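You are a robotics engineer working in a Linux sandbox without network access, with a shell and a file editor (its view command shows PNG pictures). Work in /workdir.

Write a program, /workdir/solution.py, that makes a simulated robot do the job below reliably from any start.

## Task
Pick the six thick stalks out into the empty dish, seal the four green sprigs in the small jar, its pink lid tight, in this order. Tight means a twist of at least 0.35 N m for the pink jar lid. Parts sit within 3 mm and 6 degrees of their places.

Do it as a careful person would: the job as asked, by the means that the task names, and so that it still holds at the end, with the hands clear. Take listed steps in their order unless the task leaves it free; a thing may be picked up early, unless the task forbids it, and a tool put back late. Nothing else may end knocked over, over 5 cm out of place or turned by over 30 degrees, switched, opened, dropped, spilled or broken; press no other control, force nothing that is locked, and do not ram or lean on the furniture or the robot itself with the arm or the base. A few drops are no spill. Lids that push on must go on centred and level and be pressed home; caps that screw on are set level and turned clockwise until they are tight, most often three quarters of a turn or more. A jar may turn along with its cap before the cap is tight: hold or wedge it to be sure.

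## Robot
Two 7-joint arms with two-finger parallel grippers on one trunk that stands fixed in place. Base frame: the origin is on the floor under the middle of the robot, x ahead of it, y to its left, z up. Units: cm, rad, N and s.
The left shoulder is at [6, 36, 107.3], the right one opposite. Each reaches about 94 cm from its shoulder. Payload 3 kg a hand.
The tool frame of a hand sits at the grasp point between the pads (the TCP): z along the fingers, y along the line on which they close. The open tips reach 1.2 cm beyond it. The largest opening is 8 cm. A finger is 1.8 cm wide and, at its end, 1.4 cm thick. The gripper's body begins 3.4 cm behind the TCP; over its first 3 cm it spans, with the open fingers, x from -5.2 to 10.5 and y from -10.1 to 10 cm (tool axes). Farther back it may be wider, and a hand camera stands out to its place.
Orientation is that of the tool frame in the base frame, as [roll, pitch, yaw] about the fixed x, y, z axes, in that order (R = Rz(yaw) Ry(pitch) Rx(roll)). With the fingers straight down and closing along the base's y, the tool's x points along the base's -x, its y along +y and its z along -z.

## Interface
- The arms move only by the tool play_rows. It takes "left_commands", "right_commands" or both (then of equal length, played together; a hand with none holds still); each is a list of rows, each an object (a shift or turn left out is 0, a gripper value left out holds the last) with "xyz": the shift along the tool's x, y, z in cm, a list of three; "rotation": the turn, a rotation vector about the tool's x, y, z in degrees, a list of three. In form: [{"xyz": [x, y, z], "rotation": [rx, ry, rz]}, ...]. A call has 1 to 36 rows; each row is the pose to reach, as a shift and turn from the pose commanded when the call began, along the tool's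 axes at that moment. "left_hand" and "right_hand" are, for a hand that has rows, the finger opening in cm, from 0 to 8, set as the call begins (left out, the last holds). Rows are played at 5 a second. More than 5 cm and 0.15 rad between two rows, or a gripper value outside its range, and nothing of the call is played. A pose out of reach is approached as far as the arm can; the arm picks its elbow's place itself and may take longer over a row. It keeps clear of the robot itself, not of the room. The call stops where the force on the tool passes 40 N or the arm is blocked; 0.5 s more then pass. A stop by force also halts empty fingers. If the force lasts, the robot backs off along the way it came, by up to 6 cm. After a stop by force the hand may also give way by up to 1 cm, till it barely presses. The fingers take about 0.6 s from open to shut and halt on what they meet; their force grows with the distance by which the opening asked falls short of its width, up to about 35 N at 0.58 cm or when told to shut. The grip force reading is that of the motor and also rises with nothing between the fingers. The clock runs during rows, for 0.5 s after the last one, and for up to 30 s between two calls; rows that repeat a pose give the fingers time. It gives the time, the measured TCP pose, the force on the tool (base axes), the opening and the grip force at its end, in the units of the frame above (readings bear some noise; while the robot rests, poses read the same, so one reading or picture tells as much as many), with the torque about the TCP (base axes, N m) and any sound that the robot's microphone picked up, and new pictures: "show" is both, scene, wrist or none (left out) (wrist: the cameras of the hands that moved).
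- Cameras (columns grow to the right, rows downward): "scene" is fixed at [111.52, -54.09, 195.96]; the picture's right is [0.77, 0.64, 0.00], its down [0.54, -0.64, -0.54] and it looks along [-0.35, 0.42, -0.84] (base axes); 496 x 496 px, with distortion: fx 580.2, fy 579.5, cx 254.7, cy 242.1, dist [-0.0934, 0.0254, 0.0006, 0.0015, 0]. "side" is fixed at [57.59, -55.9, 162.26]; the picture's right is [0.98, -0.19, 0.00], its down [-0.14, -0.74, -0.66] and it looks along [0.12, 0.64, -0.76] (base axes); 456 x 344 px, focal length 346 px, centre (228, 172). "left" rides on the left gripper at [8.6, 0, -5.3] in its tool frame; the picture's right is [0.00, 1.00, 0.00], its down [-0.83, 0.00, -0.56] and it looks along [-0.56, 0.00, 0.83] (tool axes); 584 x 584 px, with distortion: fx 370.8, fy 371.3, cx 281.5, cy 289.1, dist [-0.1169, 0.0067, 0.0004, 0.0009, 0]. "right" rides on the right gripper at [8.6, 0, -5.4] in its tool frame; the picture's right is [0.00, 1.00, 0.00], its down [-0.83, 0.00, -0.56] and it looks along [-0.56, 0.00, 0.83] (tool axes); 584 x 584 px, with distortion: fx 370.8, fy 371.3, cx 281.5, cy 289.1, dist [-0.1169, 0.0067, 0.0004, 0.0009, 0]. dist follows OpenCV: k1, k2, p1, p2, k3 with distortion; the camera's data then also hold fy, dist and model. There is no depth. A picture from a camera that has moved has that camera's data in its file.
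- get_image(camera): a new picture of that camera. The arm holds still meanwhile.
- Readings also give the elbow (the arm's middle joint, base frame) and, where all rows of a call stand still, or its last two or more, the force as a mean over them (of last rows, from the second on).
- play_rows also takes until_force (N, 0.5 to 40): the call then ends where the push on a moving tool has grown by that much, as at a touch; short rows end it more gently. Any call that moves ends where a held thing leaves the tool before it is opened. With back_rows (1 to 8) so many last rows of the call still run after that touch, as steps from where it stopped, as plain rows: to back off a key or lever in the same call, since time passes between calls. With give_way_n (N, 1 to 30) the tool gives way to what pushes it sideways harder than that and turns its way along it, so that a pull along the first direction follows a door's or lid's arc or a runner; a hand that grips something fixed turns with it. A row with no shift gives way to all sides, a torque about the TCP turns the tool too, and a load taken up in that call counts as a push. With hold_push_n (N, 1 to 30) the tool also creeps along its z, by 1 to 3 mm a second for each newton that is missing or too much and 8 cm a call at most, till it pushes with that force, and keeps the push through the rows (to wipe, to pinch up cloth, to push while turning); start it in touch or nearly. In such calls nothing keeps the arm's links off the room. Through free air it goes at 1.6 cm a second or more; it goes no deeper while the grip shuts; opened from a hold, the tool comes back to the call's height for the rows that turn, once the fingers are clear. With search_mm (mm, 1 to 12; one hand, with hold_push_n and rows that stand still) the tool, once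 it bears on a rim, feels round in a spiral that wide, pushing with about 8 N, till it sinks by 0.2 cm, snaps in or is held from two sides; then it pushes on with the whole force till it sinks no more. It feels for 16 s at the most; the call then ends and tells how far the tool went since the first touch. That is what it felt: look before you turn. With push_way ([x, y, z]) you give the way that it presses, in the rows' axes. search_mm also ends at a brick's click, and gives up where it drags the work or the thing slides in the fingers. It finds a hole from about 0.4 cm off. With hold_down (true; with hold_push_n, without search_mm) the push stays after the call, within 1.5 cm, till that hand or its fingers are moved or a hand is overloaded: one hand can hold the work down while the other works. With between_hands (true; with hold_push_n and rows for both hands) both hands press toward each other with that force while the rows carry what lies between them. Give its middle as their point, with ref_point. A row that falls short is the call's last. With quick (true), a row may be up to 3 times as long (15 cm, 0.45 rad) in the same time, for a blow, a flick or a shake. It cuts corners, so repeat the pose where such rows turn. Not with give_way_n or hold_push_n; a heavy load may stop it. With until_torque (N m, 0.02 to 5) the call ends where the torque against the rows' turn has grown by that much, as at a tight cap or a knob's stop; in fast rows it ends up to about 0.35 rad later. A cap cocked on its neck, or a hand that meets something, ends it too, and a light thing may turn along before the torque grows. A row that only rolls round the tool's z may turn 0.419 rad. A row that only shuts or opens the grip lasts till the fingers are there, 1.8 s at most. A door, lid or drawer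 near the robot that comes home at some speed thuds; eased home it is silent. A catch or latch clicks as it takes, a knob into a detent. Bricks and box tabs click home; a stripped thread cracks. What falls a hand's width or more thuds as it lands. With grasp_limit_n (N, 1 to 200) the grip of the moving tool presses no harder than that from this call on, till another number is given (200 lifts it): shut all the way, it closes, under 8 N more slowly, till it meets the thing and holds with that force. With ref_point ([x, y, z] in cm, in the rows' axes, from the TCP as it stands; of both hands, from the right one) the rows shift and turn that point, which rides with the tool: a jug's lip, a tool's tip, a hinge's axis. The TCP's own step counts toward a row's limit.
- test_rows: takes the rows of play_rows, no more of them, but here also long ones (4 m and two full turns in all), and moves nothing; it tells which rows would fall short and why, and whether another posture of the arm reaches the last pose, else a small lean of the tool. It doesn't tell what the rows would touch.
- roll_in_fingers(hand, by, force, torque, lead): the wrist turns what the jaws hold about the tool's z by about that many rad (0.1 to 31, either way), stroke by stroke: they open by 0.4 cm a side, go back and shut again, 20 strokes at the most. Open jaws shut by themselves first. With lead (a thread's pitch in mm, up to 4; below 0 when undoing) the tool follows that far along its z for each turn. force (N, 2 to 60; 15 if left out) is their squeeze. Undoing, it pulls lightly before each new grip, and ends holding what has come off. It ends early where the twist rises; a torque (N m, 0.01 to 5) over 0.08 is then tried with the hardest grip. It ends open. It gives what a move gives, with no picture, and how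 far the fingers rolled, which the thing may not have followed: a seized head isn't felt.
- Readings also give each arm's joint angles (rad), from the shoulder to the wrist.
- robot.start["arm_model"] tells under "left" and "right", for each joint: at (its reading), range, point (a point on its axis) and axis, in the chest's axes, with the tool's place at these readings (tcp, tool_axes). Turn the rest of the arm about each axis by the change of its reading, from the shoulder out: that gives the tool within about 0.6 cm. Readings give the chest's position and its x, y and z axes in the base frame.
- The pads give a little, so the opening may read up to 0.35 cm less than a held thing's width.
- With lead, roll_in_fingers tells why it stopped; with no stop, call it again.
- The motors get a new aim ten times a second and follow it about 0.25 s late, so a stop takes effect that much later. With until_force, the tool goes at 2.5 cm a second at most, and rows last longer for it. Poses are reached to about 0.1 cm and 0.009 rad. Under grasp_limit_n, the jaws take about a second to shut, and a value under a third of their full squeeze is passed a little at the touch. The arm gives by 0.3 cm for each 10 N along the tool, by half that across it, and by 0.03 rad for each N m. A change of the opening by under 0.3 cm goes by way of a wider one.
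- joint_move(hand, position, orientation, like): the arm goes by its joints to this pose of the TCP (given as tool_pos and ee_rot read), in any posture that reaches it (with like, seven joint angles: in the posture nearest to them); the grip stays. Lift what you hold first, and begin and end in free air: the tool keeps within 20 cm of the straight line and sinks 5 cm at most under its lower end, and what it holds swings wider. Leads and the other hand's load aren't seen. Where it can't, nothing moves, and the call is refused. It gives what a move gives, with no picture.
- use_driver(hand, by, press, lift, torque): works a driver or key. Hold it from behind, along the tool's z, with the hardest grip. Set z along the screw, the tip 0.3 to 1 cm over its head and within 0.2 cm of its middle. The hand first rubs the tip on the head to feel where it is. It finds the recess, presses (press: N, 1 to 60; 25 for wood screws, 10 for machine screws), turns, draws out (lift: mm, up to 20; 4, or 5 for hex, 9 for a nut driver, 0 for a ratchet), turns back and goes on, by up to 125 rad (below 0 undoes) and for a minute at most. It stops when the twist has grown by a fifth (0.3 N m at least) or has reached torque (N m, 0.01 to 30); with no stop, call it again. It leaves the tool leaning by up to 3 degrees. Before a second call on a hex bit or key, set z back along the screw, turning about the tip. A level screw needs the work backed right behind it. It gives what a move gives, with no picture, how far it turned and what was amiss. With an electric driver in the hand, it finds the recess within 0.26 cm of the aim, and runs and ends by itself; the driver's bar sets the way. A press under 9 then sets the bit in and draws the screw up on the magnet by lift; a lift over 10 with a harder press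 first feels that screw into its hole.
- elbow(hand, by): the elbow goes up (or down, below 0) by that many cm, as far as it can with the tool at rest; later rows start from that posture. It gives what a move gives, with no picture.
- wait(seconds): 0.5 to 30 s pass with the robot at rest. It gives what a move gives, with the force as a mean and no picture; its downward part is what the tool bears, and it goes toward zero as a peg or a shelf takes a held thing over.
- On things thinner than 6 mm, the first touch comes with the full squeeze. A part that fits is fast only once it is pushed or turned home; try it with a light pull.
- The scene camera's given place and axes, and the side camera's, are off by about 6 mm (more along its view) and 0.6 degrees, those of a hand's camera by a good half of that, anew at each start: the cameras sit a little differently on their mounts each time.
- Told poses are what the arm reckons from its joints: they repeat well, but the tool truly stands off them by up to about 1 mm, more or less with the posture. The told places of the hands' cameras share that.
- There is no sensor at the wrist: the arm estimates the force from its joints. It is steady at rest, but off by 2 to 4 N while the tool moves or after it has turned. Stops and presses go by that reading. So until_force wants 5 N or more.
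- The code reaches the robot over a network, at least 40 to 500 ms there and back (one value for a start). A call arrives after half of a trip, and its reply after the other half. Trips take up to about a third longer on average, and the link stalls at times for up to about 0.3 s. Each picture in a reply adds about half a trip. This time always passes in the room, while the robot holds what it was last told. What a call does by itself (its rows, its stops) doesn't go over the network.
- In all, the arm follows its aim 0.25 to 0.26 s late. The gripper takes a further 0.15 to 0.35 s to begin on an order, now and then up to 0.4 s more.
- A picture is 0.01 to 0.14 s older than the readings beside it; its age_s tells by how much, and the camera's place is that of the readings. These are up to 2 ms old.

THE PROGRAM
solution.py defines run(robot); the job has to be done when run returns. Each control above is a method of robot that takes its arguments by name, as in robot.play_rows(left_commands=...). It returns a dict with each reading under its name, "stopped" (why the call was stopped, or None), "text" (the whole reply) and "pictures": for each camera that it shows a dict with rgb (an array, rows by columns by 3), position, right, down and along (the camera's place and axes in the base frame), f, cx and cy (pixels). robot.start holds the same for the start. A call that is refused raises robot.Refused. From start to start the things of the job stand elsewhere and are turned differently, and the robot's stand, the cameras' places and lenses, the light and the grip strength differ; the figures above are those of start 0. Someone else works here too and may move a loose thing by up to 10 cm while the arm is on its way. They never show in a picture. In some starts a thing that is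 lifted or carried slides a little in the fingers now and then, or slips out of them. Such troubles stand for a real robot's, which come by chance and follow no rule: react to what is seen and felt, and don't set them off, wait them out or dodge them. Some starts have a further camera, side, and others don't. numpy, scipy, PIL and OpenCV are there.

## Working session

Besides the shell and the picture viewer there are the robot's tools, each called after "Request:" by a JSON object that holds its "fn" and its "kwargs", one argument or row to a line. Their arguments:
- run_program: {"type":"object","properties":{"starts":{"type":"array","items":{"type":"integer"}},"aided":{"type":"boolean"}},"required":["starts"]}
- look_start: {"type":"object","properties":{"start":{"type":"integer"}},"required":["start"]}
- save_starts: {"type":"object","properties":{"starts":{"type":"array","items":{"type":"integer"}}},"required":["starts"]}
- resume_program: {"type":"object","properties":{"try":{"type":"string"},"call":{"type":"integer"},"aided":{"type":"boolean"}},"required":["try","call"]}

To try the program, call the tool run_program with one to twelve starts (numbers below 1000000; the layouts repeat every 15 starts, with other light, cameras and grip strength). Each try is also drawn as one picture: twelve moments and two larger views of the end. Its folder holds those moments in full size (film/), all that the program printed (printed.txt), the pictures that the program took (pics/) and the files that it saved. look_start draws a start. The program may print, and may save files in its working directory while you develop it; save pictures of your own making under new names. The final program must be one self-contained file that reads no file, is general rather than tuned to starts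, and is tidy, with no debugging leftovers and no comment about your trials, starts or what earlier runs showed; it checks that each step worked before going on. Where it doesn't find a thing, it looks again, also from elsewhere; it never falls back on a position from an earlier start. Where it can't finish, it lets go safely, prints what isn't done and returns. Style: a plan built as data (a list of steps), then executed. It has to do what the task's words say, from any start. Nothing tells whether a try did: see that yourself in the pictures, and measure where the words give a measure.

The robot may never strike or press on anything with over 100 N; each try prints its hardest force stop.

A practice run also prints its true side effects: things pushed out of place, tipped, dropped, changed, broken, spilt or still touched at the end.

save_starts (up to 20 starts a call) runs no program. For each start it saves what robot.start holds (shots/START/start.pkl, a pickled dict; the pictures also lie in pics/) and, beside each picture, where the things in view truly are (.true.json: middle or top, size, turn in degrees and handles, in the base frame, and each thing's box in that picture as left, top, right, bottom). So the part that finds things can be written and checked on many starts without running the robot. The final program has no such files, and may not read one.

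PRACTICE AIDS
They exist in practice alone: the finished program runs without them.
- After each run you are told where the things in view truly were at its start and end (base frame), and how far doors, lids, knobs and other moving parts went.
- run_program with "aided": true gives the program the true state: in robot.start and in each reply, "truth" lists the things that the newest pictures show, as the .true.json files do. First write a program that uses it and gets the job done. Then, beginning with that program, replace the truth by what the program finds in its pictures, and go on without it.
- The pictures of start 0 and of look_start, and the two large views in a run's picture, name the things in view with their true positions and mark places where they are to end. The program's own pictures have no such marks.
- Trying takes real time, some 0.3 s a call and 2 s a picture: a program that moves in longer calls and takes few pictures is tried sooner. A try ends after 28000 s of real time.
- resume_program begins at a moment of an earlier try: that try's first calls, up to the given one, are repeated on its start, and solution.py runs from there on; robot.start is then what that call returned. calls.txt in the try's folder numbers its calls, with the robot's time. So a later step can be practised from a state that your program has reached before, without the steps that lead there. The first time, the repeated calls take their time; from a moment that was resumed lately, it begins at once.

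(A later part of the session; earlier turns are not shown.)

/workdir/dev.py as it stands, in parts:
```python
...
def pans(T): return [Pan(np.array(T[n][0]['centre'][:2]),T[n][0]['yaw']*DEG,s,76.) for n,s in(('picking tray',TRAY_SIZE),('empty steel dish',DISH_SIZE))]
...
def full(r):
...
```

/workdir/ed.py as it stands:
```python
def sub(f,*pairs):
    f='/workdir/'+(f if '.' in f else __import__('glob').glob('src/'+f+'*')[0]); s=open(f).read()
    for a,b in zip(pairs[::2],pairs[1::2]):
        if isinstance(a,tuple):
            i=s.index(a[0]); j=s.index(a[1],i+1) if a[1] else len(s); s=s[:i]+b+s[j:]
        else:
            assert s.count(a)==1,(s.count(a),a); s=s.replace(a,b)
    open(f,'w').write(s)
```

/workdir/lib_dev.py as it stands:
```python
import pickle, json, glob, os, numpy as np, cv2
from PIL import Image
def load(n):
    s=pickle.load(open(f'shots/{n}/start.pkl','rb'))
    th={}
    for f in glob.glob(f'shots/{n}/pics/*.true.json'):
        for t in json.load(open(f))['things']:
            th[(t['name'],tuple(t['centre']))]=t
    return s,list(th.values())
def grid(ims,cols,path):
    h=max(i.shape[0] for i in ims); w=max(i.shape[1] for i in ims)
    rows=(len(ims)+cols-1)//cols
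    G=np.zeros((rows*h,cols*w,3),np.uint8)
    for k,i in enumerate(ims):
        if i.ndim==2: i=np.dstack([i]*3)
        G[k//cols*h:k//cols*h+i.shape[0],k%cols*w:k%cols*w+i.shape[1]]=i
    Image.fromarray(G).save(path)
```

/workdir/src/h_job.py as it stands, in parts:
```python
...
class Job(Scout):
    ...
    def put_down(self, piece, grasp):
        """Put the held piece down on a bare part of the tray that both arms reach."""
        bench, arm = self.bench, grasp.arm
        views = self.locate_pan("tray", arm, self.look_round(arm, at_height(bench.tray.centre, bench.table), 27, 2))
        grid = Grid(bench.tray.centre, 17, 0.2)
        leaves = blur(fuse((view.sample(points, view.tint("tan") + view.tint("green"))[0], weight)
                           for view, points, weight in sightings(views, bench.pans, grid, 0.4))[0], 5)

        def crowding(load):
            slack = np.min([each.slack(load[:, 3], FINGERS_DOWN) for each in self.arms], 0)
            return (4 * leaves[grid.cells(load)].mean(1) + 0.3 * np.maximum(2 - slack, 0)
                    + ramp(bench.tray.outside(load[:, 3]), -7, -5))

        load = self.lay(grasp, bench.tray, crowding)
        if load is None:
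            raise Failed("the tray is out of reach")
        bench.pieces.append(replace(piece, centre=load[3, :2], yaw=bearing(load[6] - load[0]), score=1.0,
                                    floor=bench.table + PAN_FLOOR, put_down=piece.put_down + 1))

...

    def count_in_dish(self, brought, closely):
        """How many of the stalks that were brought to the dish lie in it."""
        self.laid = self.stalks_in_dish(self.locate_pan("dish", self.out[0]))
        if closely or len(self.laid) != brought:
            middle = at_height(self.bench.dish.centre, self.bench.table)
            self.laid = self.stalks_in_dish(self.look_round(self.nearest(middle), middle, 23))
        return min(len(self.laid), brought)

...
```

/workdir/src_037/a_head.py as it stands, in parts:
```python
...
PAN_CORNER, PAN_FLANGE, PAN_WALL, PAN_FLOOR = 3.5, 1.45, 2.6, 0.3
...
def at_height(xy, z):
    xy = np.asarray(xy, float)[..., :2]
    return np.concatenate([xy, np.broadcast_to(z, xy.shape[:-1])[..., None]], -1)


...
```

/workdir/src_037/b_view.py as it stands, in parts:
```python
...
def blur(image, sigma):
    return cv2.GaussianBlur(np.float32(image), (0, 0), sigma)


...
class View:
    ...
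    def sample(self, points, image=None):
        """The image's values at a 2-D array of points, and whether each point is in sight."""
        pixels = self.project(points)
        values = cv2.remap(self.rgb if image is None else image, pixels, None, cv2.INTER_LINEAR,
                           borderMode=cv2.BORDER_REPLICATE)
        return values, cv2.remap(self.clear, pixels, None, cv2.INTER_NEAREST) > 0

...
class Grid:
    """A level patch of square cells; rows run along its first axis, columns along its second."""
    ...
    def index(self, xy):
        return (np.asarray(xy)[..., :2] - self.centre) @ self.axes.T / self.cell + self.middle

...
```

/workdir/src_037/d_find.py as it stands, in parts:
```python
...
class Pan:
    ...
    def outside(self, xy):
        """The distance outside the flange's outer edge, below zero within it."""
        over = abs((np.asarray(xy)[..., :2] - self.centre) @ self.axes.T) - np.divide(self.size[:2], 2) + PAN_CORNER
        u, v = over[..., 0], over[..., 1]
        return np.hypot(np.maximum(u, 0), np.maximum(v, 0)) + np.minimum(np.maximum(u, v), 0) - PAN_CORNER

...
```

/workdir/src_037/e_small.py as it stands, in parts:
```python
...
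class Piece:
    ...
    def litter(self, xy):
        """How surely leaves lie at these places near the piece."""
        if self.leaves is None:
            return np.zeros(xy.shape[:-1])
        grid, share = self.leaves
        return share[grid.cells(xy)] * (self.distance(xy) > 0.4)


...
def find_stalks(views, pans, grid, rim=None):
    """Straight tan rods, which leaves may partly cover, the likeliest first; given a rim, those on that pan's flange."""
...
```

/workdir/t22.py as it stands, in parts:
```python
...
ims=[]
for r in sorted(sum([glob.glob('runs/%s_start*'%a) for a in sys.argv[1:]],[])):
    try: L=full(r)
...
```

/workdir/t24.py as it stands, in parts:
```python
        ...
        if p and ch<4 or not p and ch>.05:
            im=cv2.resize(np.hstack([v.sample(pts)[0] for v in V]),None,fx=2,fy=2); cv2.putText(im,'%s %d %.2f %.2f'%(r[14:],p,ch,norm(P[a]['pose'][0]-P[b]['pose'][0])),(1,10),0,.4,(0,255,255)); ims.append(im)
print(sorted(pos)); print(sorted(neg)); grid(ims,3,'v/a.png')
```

View /workdir/v/jar164.png

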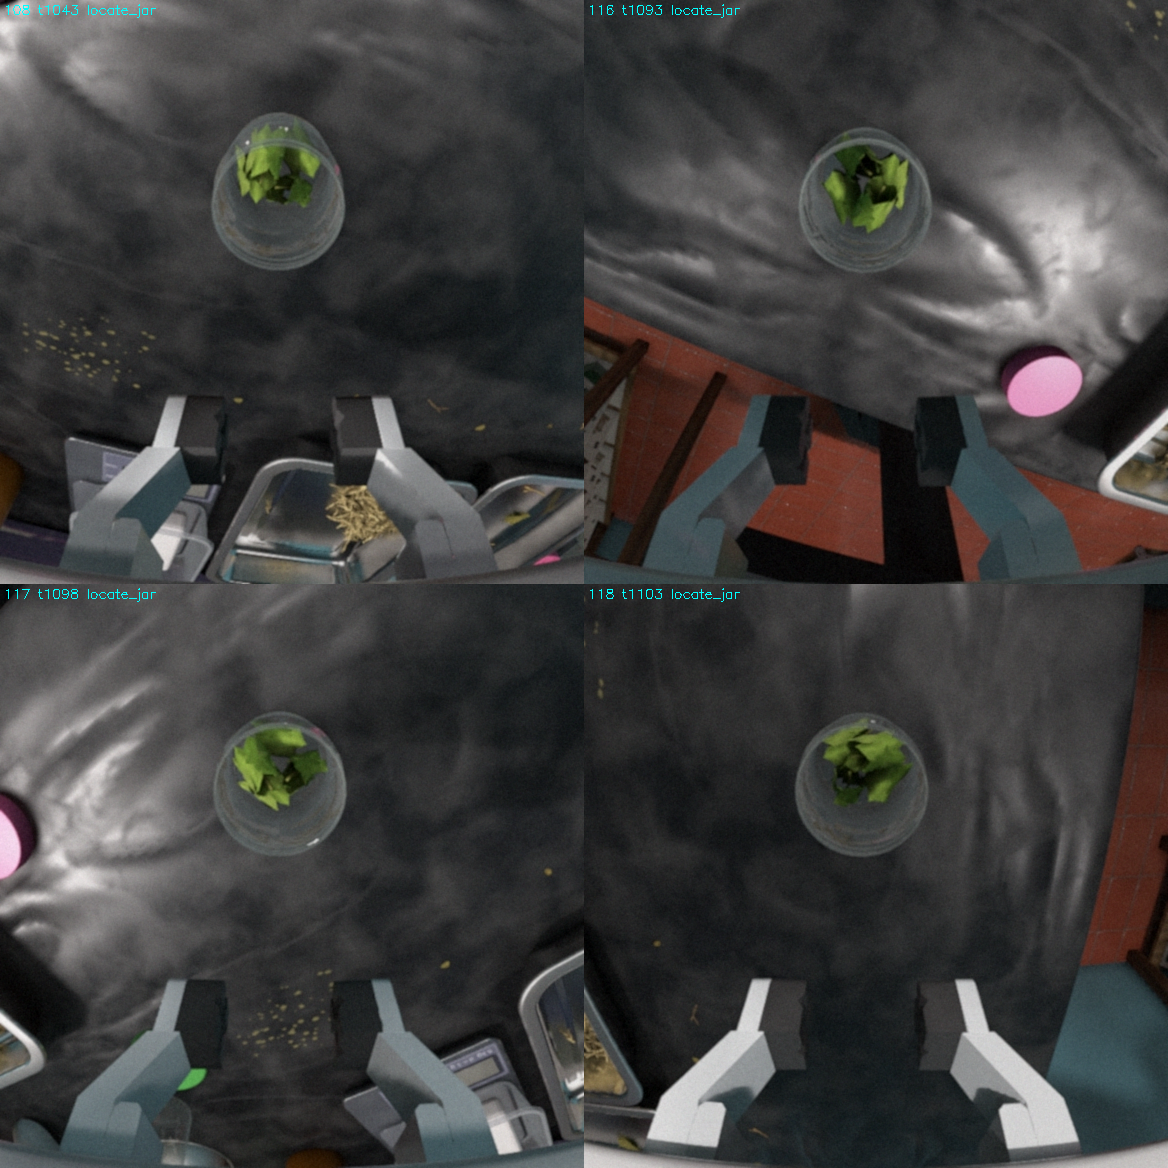

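View /workdir/v/a.png

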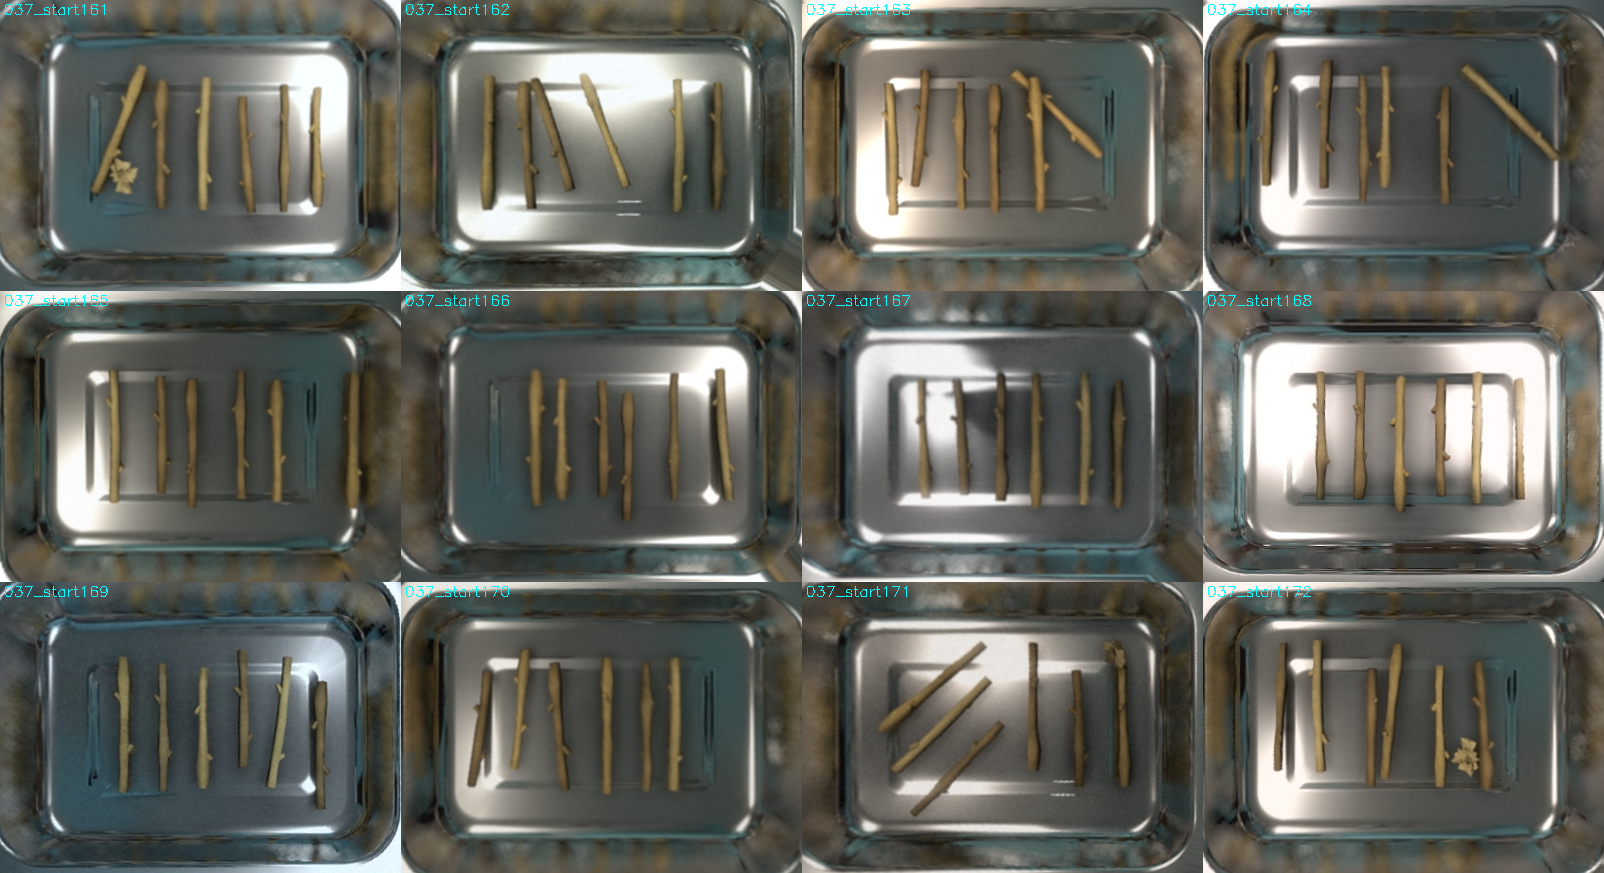

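```bash
cd /workdir && python t16.py 037 | cut -c1-200 | grep "037_"; sed -n '/PIECE 0 sp/,$p' runs/037_start172/log.txt | cut -c1-150 | grep -v "jar \[" | head -90; cat dev.py; python - <<'E'
from dev import *
L=full('037_start164')
ims=[]
for i in (84,86,93,101,108):
    v=L['view'](i); j=L['pics'][i]['jar']
    ims.append(v.sample(at_height(Grid(j,3.6,0.022).xy,78))[0].copy())
grid(ims,5,'v/jar164.png')
E
```

```text
sp 037_start161  983 l 0.0 0.0 0 0. 0. 3.4 0.2 touch -0.02 w 1.52
st 037_start162  543 r 0.8 0.0 0 -12. 0. 1.6 0.5 touch 0.41 w 0.18
st 037_start163  489 r -2.4 0.0 0 0. 0. 1.6 0.7 touch 0.56 w 0.22
st 037_start163  549 r 1.6 0.0 0 18. -2. 1.1 3.6 touch 0.39 w 0.25
sp 037_start163 1151 l 0.0 0.0 0 0. 0. 3.4 0.0 touch 0.09 w 1.54
st 037_start166  543 r 2.4 0.0 0 0. 0. 1.6 1.2 touch -0.11 w 0.20
sp 037_start167  837 l 0.0 0.0 0 0. 0. 3.4 0.2 touch 0.05 w 1.60
sp 037_start167  889 l 0.0 0.0 0 0. 0. 3.4 0.2 touch 0.05 w 1.58
sp 037_start169  894 l 0.0 0.0 90 -6. 0. 4.2 1.8 touch 0.01 w 1.54
st 037_start170  186 l 0.0 0.0 0 0. 0. 1.6 0.7 touch -0.07 w 0.27
sp 037_start172 1134 l 0.0 0.0 0 0. 0. 3.4 0.2 touch 1.33 w 1.56
sp 037_start172 1225 l 0.0 0.0 0 0. 0. 3.4 0.2 touch 1.61 w 1.61
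sp 037_start172 1270 l 0.0 0.0 0 0. 0. 3.4 0.2 touch 1.44 w 1.61
sp 037_start172 1482 l 0.0 0.0 0 0. 0. 3.4 0.0 touch -0.18 w 1.63
 947 PIECE 0 sp1.00@67.5,-0.7
 963   sight sp0.89@67.6,-0.5
 963   plan l sh0.0/0.0 sk0 lean[0. 0.] w3.4 c0.2
 981   sight sp0.90@67.6,-0.5
 990   touch -0.18
 994   width 1.89 litter 0.00
1004   leaves 0.00
1013 TEXT left heard: thud into_jar bring
1016   jar change 3.70 False
1016 PIECE 1 sp0.88@58.2,23.6
1026    tray [67.58  5.89] -0.01 0.72
1026   sight sp0.90@58.3,23.7
1026   plan l sh0.0/0.0 sk90 lean[0. 0.] w4.2 c1.7
1026 remedy [-0.   -3.17] [0. 0.] False [0. 0.] 1.04
1026 slide tray [-0.   -3.17] 0.00
1053    tray [67.59  2.71] -0.44 0.76
1053   sight sp0.91@58.3,23.7
1053   plan l sh0.0/0.0 sk0 lean[0. 0.] w3.4 c0.2
1061   sight sp0.89@58.1,23.6
1071   touch -0.18
1076   width 1.89 litter 0.00
1090   jar change 8.16 False
1090 PIECE 2 sp0.85@70.3,3.3
1093    tray [67.44  2.63] -0.23 0.73
1093 slide tray [0.03 3.3 ] 0.20
1116   sight sp0.37@69.6,6.9
1116   plan l sh0.0/0.0 sk0 lean[0. 0.] w3.4 c0.2
1127   sight sp0.81@70.3,7.4
1134   touch 1.33
1138   width 1.56 litter 0.00
1138 SETBACK the fingers did not close on a sprig alone
1153 search [70.14  6.57] 1 sp0.44@70.8,6.5 sp0.17@69.0,7.0
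1153 PIECE 2 sp0.84@59.0,31.0
1164   sight sp0.92@59.0,31.0
1164   plan l sh0.0/0.0 sk0 lean[0. 0.] w3.4 c0.0
1171   sight sp0.91@59.1,31.2
1180   touch -0.19
1184   width 1.89 litter 0.00
1198   jar change 5.22 False
1198 PIECE 3 sp0.44@70.8,6.5
1210   sight sp0.47@70.8,6.5
1210   plan l sh0.0/0.0 sk0 lean[0. 0.] w3.4 c0.2
1219   sight sp0.77@70.2,7.3
1225   touch 1.61
1229   width 1.61 litter 0.00
1229 SETBACK the fingers did not close on a sprig alone
1244 search [70.85  6.48] 1 sp0.52@69.4,6.9
1244 PIECE 3 sp0.52@69.4,6.9
1255   sight sp0.58@69.5,6.9
1255   plan l sh0.0/0.0 sk0 lean[0. 0.] w3.4 c0.2
1263   sight sp0.80@69.9,7.4
1270   touch 1.44
1274   width 1.61 litter 0.00
1274 SETBACK the fingers did not close on a sprig alone
1288 search [69.45  6.91] 1 sp0.73@70.1,6.8
1364 survey 1 table 76.23 tray (array([67.41,  6.13]), np.float64(0.6010598486774836)) dish (array([ 68.88, -26.6 ]), np.float64(0.7065075857076206)) 
1364 lid [66.3  27.58] 0.52
1364 st0.07@61.0,10.7 st0.06@74.5,5.2 sp0.63@69.9,6.8
1364 PIECE 3 sp0.63@69.9,6.8
1411   sight sp0.75@70.1,6.8
1411   plan l sh0.0/0.0 sk0 lean[0. 0.] w3.4 c0.2
1411 remedy [0. 0.] [0. 0.] False [-1.74  1.79] 1.35
1440 drag [-1.74  1.79] 0 0.00 -0.13
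1461   sight sp0.87@68.0,8.3
1461   plan l sh0.0/0.0 sk0 lean[0. 0.] w3.4 c0.0
1472   sight sp0.86@67.6,8.5
1482   touch -0.18
1486   width 1.63 litter 0.00
1486 SETBACK the fingers did not close on a sprig alone
1500 search [69.94  6.83] 1 sp0.86@65.1,9.8
1500 PIECE 3 sp0.86@65.1,9.8
1508   sight sp0.91@65.2,9.9
1508   plan l sh0.0/0.0 sk0 lean[0. 0.] w3.4 c0.2
1519   sight sp0.87@65.5,10.1
1528   touch -0.18
1532   width 2.46 litter 0.00
1542   leaves 0.23
1552    tray [67.53  6.08] -0.97 0.57
1565   refound (array([67.5 ,  6.06]), np.float64(-0.5885913987313248), np.float64(0.7100095630563674))
1565   lay [66.4   6.07 78.95] [0. 0.] 0.58
1580 PIECE 3 sp1.00@66.4,6.1
1590   sight sp0.86@66.5,6.0
1590   plan l sh0.0/0.0 sk0 lean[12.  0.] w3.4 c0.2
1597   sight sp0.88@66.3,6.1
1606   touch -0.19
1611   width 1.96 litter 0.00
1617   leaves 0.00
1629   jar change 5.14 False
1641 search [74.48 29.63] 0 
1652    dish [ 68.83 -26.62] -90.61 0.78
from lib_dev import *
import time
for _f in sorted(glob.glob('src/*.py')): exec(compile(open(_f).read(),_f,'exec'))
RUNS=sorted(glob.glob('runs/00[678]_start*'),key=lambda r:int(r.split('start')[1])%15)
def data(r,cal=True):
    L=pickle.load(open(r+'/log.pkl','rb'))
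    M={s:Camera() for s in('left','right')}
    if cal: M={k:Camera(m) for k,m in pickle.load(open('v/cal_%s.pkl'%os.path.basename(r),'rb')).items()}
    V=[]
    for l in L:
        v=View(l['pic'],M[l['cam']],l['pose'],l['width']); v.tag=l['tag']; v.cam=l['cam']; V.append(v)
    T={}
    for l in L:
        for t in l['truth'] or []:
            ts=T.setdefault(t['name'],[])
            if not any(norm(np.subtract(t['centre'],o['centre']))<.5 for o in ts): ts.append(t)
    if cal:
        tr=T['picking tray'][0]; g=Grid(tr['centre'],(16,30),.5,tr['yaw']*DEG); loc=abs((g.xy-g.centre)@g.axes.T); P=at_height(g.xy[(loc[...,0]>14)|(loc[...,1]>20)],76)[None]
        for k,c in M.items():
            S=[v.sample(P,v.chroma()) for v in V if v.cam==k]; c.cast=np.median(np.concatenate([s[ok] for s,ok in S]),0)
    return V,T,M
def pans(T): return [Pan(np.array(T[n][0]['centre'][:2]),T[n][0]['yaw']*DEG,s,76.) for n,s in(('picking tray',TRAY_SIZE),('empty steel dish',DISH_SIZE))]
np.set_printoptions(precision=2,suppress=True,linewidth=220)
def say(*a): print(*a)
def full(r):
    r=glob.glob('runs/'+r+'*')[0] if not r.startswith('runs') else r
    L=pickle.load(open(r+'/meta.pkl','rb')); fs=[f for f in sorted(glob.glob(r+'/pics/*.png'),key=lambda f:int(os.path.basename(f).split('_')[0])) if '/000_' not in f]
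    fs=fs[len(fs)-len(L['pics']):]
    C={k:Camera(*v) for k,v in L['cams'].items()}
    import functools
    @functools.lru_cache(40)
    def view(i):
        l=L['pics'][i]; v=View(dict(l['pic'],rgb=np.array(Image.open(fs[i]).convert('RGB'))),C[l['cam']],l['pose'],l['width']); v.l=l; v.i=i
        v.pans=l['pans'] and [Pan(*p) for p in l['pans']]; return v
    L['view']=view; L['idx']=lambda *tags:[i for i,l in enumerate(L['pics']) if all(t in l['tags'] for t in tags)]
    return L
def sheet(L,idx,size=300,cols=6,path='v/a.png'):
    ims=[]
    for i in idx:
        v=L['view'](i); im=cv2.resize(v.rgb,(size,size),interpolation=cv2.INTER_AREA); cv2.putText(im,'%d t%d %s'%(i,v.l['clock'],[t for t in v.l['tags'] if 'look' not in t and '<' not in t][0]),(3,14),0,.45,(0,255,255)); ims.append(im)
    grid(ims,cols,path)
```

View /workdir/v/jar164.png

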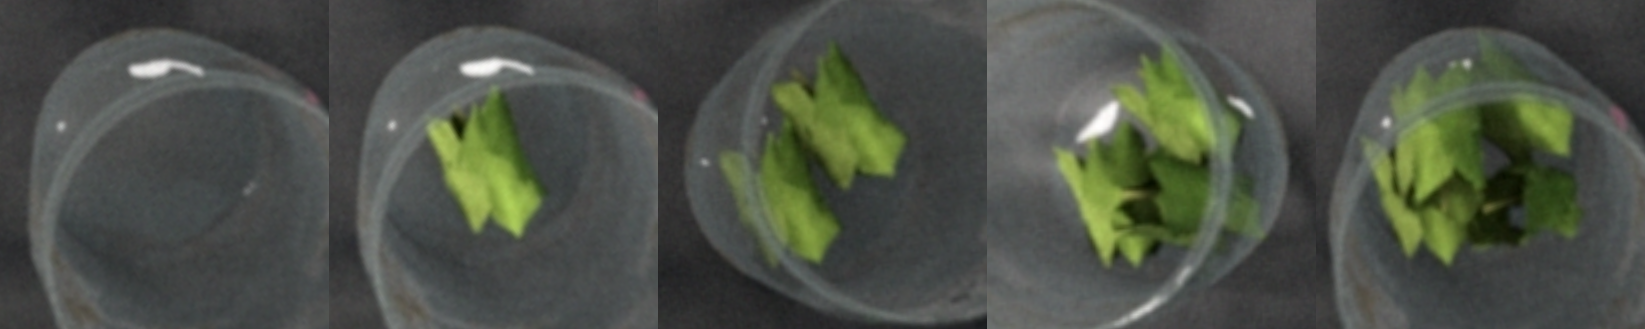

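```bash
cd /workdir; for s in 161 163 167 169 170 166 162; do echo == $s; grep -B5 -A1 "did not close" runs/037_start$s/log.txt | cut -c1-130; done; cat t28.py
```

```text
== 161
 956   sight sp0.87@59.9,-1.0
 956   plan l sh0.0/0.0 sk0 lean[0. 0.] w3.4 c0.2
 973   sight sp0.88@60.0,-1.0
 983   touch -0.02
 987   width 1.52 litter 0.00
 987 SETBACK the fingers did not close on a sprig alone
1009 search [60.26 -0.64] 1 sp0.88@61.7,-1.2
== 163
 471   sight st0.95@68.7,-0.6
 471   plan r sh-2.4/0.0 sk0 lean[0. 0.] w1.6 c0.7
 482   sight st0.99@68.7,-0.7
 489   touch 0.56
 493   width 0.22 litter 0.00
 493 SETBACK the fingers did not close on a stalk alone
 510 search [68.51 -0.68] 2 st0.97@68.6,-0.7 st0.67@71.4,-5.4 st0.26@72.1,-5.1 st0.18@71.1,-4.7 st0.09@66.2,-3.6 st0.08@72.5,2.4
--
 524   sight st0.63@71.3,-5.4
 524   plan r sh1.6/0.0 sk0 lean[18. -2.] w1.1 c3.6
 540   sight st0.64@71.4,-5.5
 549   touch 0.39
 553   width 0.25 litter 0.09
 553 SETBACK the fingers did not close on a stalk alone
 568 search [71.39 -5.4 ] 1 st0.98@68.5,-0.8 st0.68@71.2,-5.6 st0.27@71.0,-4.9 st0.17@72.0,-5.0 st0.11@70.0,-5.5 st0.07@72.0,-6.4
--
1130   sight sp0.92@65.6,5.5
1130   plan l sh0.0/0.0 sk0 lean[0. 0.] w3.4 c0.0
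1141   sight sp0.88@65.3,5.5
1151   touch 0.09
1156   width 1.54 litter 0.00
1156 SETBACK the fingers did not close on a sprig alone
1171 search [65.77  5.9 ] 1 sp0.89@61.9,-1.1 sp0.87@71.2,5.6
== 167
 819   sight sp0.89@50.5,53.1
 819   plan l sh0.0/0.0 sk0 lean[0. 0.] w3.4 c0.2
 827   sight sp0.86@50.5,53.3
 837   touch 0.05
 842   width 1.60 litter 0.00
 842 SETBACK the fingers did not close on a sprig alone
 857 search [53.88 56.48] 1 sp0.86@49.7,55.2
--
 871   sight sp0.90@49.6,55.3
 871   plan l sh0.0/0.0 sk0 lean[0. 0.] w3.4 c0.2
 879   sight sp0.85@49.6,55.6
 889   touch 0.05
 894   width 1.58 litter 0.00
 894 SETBACK the fingers did not close on a sprig alone
 910 search [49.7  55.24] 1 sp0.83@53.3,50.1
== 169
 874   sight sp0.89@82.7,15.1
 874   plan l sh0.0/0.0 sk90 lean[-6.  0.] w4.2 c1.8
 885   sight sp0.92@82.6,15.0
 894   touch 0.01
 898   width 1.54 litter 0.00
 898 SETBACK the fingers did not close on a sprig alone
 911 search [82.62 15.04] 1 sp0.91@82.1,6.4 sp0.91@76.8,16.0
== 170
 170   sight st0.91@54.5,12.7
 170   plan l sh0.0/0.0 sk0 lean[0. 0.] w1.6 c0.7
 179   sight st0.92@54.6,12.7
 186   touch -0.07
 191   width 0.27 litter 0.00
 191 SETBACK the fingers did not close on a stalk alone
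 206 search [54.47 12.66] 1 st0.95@55.4,3.2 st0.09@66.2,10.7
== 166
 528   sight st0.76@63.5,-0.6
 528   plan r sh2.4/0.0 sk0 lean[0. 0.] w1.6 c1.2
 536   sight st0.73@63.7,-0.8
 543   touch -0.11
 547   width 0.20 litter 0.20
 547 SETBACK the fingers did not close on a stalk alone
 560 search [63.77 -0.56] 1 st0.81@65.5,-1.4 st0.09@59.8,10.3 st0.08@60.7,10.0 st0.07@61.9,8.5 st0.07@74.9,5.1 st0.06@65.0,-1.1 st
== 162
 518   sight st0.89@63.9,4.8
 518   plan r sh0.8/0.0 sk0 lean[-12.   0.] w1.6 c0.5
 536   sight st0.88@63.6,4.7
 543   touch 0.41
 546   width 0.18 litter 0.01
 546 SETBACK the fingers did not close on a stalk alone
 568 search [63.99  4.76] 2 st0.91@63.8,4.6 st0.73@62.5,1.4 st0.17@63.0,1.3 st0.13@75.0,4.1 st0.13@65.3,13.5 st0.12@64.2,-3.9 st0.
from dev import *
import sys
ims=[]
for a in sys.argv[1:]:
    r,x,y,z,t0,t1=a.split(':'); L=full(r); p=np.array([float(x),float(y),float(z)]); c=[]
    for i,l in enumerate(L['pics']):
        if float(t0)<l['clock']<float(t1) and norm(np.array(l['pic']['position'])-p)<33:
            v=L['view'](i)
            if v.sample(p[None,None])[1].all(): c.append(i)
    for i in c[::max(1,len(c)//5)][:5]:
        v=L['view'](i); im=v.sample(at_height(Grid(p,7.5,.05).xy[::-1,::-1],p[2]))[0].copy(); cv2.putText(im,'%s t%d'%(r[9:],v.l['clock']),(3,14),0,.5,(0,255,255)); ims.append(im)
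    print([t for t in L['pics'][c[-1]]['known']['thick stalk'] if norm(t['centre']-p)<6])
grid(ims,5,'v/a.png')
```

```bash
cd /workdir && for s in 161 171 172; do echo == $s; sed -n '1,/PIECE 0 sp/p' runs/037_start$s/log.txt | grep "PIECE\|leaves\|width\|SETBACK\|lay " | cut -c1-70 | tr '\n' '|'; echo; done; cat > t33.py <<'E'
from dev import *
import sys
ims=[]
for r in sys.argv[1:]:
    L=full(r); row=[]; last=-99
    for i in L['idx']('count_in_dish'):
        v=L['view'](i)
        if v.l['clock']-last<40: continue
        last=v.l['clock']; d=v.pans[1]; g=Grid(d.centre,(6.5,9),0.07,d.yaw)
        im=v.sample(at_height(g.xy,76.6))[0].copy(); cv2.putText(im,'%s t%d'%(r[9:],last),(3,14),0,.5,(0,255,255)); row.append(im)
    ims+=(row+[row[0]*0]*6)[:6]
grid(ims,6,'v/a.png')
E
python t33.py 037_start161 037_start171 037_start172
```

```text
== 161
  96 PIECE 0 st0.97@67.5,-13.0| 215   width 0.53 litter 0.01| 221   lay [ 62.24 -26.33  78.27] [0. 0.] 0.18| 237 PIECE 1 st0.85@66.4,7.0| 298   width 0.57 litter 0.03| 309   leaves 0.00| 313   lay [ 64.24 -28.75  78.45] [8. 0.] 0.35| 318 SETBACK the load slipped out of the fingers| 334 PIECE 2 st0.61@74.7,11.3| 423   width 0.55 litter 0.03| 432   leaves 0.00| 437   lay [ 66.59 -26.76  78.37] [-8. -0.] 0.36| 453 PIECE 3 st0.60@66.6,14.6| 504   width 0.55 litter 0.10| 511   leaves 0.00| 517   lay [ 68.94 -25.15  78.43] [-8.  0.] 0.49| 532 PIECE 4 st0.92@82.8,5.4| 624   width 6.53 litter 0.03| 631   lay [ 60.14 -26.13  78.34] [-16.   0.] 2.43| 645 PIECE 5 st0.43@72.0,-2.8| 688   width 0.59 litter 0.24| 702   lay [62.48  5.16 78.27] [0. 0.] 0.78| 718 PIECE 5 st1.00@63.2,4.8| 769   width 0.59 litter 0.03| 780   leaves 0.00| 785   lay [ 71.07 -26.21  78.27] [0. 0.] 0.18| 823 PIECE 0 sp0.87@75.3,37.4|
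== 171
 106 PIECE 0 st0.97@78.4,30.2| 178   width 0.56 litter 0.00| 187   lay [ 64.89 -21.96  78.67] [ 0. 12.] 2.24| 201 PIECE 1 st0.95@57.1,24.8| 233   width 0.60 litter 0.01| 241   lay [ 69.72 -18.64  78.68] [-8. 12.] 2.18| 259 PIECE 2 st0.79@69.7,-0.9| 304   width 0.56 litter 0.01| 311   leaves 0.00| 316   lay [ 74.08 -23.01  78.28] [0. 0.] 0.18| 334 PIECE 3 st0.93@83.2,11.5| 414   width 0.59 litter 0.03| 421   lay [ 64.72 -20.95  78.62] [ 0. 12.] 2.63| 440 PIECE 4 st0.22@59.7,16.8| 512   width 0.51 litter 0.51| 525   lay [65.68  4.31 78.28] [0. 0.] 0.61| 543 PIECE 4 st1.00@64.2,4.9| 601   width 0.53 litter 0.00| 613   leaves 0.00| 617   lay [ 75.36 -18.67  78.47] [ 0. -6.] 0.99| 636 PIECE 5 st0.16@72.4,-4.0| 678   width 0.53 litter 0.15| 691   lay [68.86  0.48 78.47] [-8. -0.] 0.89| 707 PIECE 5 st1.00@69.7,-1.6| 741   width 0.53 litter 0.01| 751   leaves 0.00| 756   lay [ 67.28 -25.56  78.28] [0. 0.] 1.95| 801 PIECE 0 sp0.89@61.1,39.1|
== 172
  88 PIECE 0 st0.93@66.2,41.1| 157   width 0.57 litter 0.01| 166   lay [ 64.42 -25.16  79.29] [-16.  11.] 3.26| 192 PIECE 1 st0.92@75.6,-14.7| 234   width 0.55 litter 0.01| 238   lay [ 66.74 -25.04  78.41] [0. 0.] 0.18| 253 PIECE 2 st0.98@82.6,1.2| 365   width 3.06 litter 0.00| 390   lay [69.46 -0.65 78.53] [0. 0.] 0.74| 457   width 0.46 litter 0.01| 478   lay [ 62.54 -25.54  78.76] [-23.  -5.] 3.40| 508 PIECE 3 st0.92@82.1,16.8| 542   width 0.59 litter 0.03| 549   lay [ 68.79 -24.41  79.41] [-23.  11.] 4.57| 597 PIECE 4 st0.41@58.7,-2.5| 677   width 0.53 litter 0.33| 691   lay [64.06  4.92 78.41] [0. 0.] 0.80| 707 PIECE 4 st1.00@64.1,4.9| 754   width 0.53 litter 0.01| 765   leaves 0.09| 769   lay [ 71.08 -25.85  78.41] [0. 0.] 0.18| 785 PIECE 5 st0.33@60.3,3.0| 897   width 0.59 litter 0.01| 905   leaves 0.00| 909   lay [ 73.31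 -25.08  78.41] [0. 0.] 0.18| 947 PIECE 0 sp1.00@67.5,-0.7|
```

View /workdir/v/a.png

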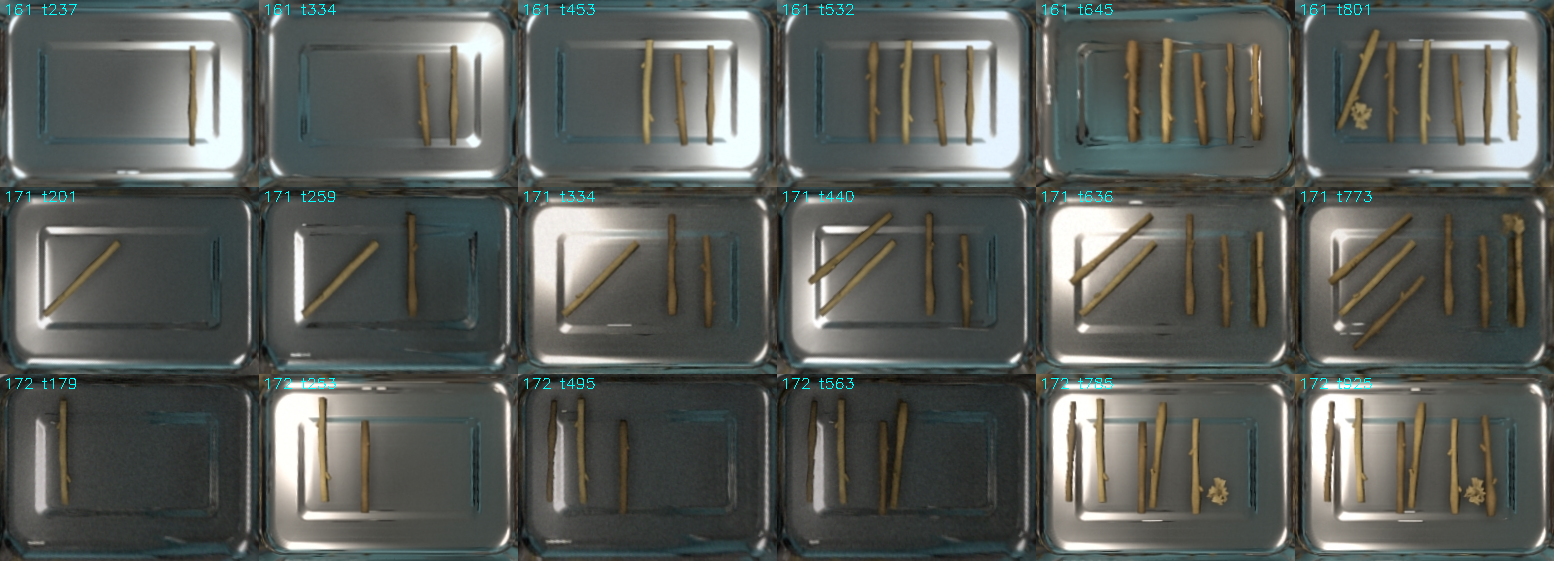

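```bash
cd /workdir && cat > t34.py <<'E'
from dev import *
import sys
ims=[]
for a in sys.argv[1:]:
    r,t0,t1=a.split(':'); L=full(r); row=[]
    idx=[i for i,l in enumerate(L['pics']) if float(t0)<l['clock']<float(t1)]
    for i in idx[-7:]:
        v=L['view'](i); im=v.rgb[310:560,165:400].copy(); cv2.putText(im,'%s t%d %s'%(r[9:],v.l['clock'],v.l['cam'][0]),(3,14),0,.5,(0,255,255)); row.append(im)
    ims+=(row+[row[0]*0]*7)[:7]
grid(ims,7,'v/a.png')
E
python t34.py 037_start161:705:800 037_start171:693:770 037_start172:693:786
```

```text
(no output)
```

View /workdir/v/a.png

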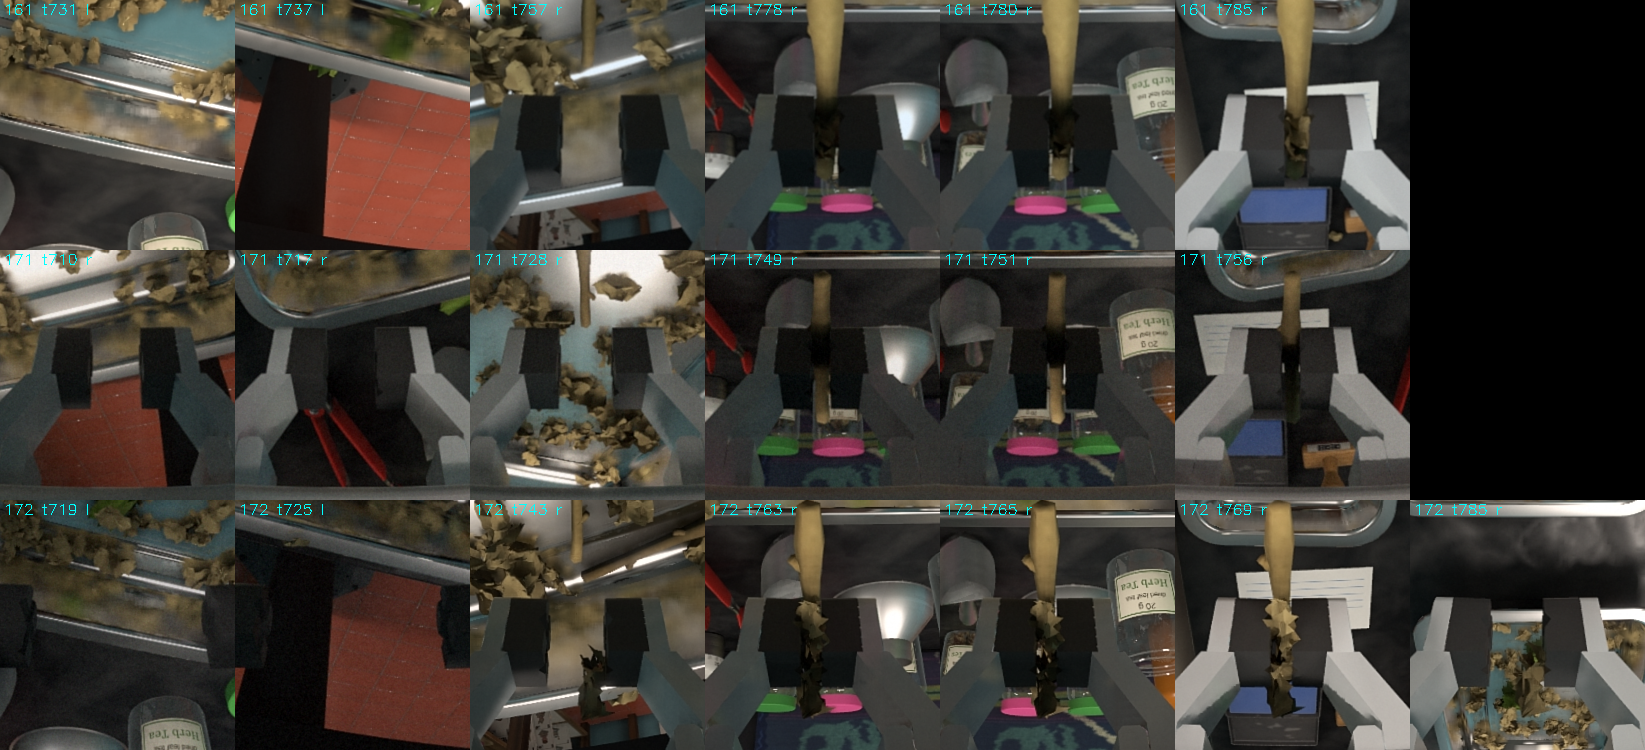

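```bash
cd /workdir; python - <<'E'
from ed import sub
sub('e',"def past_jar(points, eye, jar):",'''def find_leaves(stalks, dish):
    """The middles of the broad tan patches on the dish's floor beside the stalks that were found in it."""
    if not stalks:
        return []
    grid = stalks[0].leaves[0]
    tan = np.min([stalk.litter(grid.xy) for stalk in stalks], 0) * (dish.outside(grid.xy) < -PAN_WALL)
    labels, count = ndimage.label(blur(tan, 0.4 / grid.cell) > 0.55)
    find_leaves.dbg = grid, blur(tan, 0.4 / grid.cell) #DBG
    return [grid.xy[labels == k].mean(0) for k in range(1, count + 1)]


def past_jar(points, eye, jar):''')
E
cat > t35.py <<'E'
from dev import *
import sys
ims=[]
for r in sorted(sum([glob.glob('runs/%s_start*'%a) for a in sys.argv[1:]],[])):
    try: L=full(r)
    except Exception as e: continue
    idx=L['idx']('count_in_dish','look_round')[-3:]
    if not idx: continue
    V=[L['view'](i) for i in idx]; d=V[0].pans[1]
    S=[s for s in find_stalks(V,V[0].pans,Grid(d.centre,np.divide(d.size[:2],2),0.08,d.yaw)) if s.score>.42 and d.outside(s.centre)<-2]
    F=find_leaves(S,d); g,m=find_leaves.dbg
    im=V[-1].sample(at_height(g.xy,76.6))[0].copy()
    for f in F: cv2.circle(im,tuple(np.int32(g.index(f))[::-1].tolist()),16,(255,0,0))
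    im=im[20:-20,20:-20].copy(); cv2.putText(im,'%s %d %.2f'%(r[14:],len(S),m.max()),(3,14),0,.5,(0,255,255)); ims.append(im)
grid(ims,7,'v/a.png')
E
python t35.py 027 029 035 037
```

```text
(no output)
```

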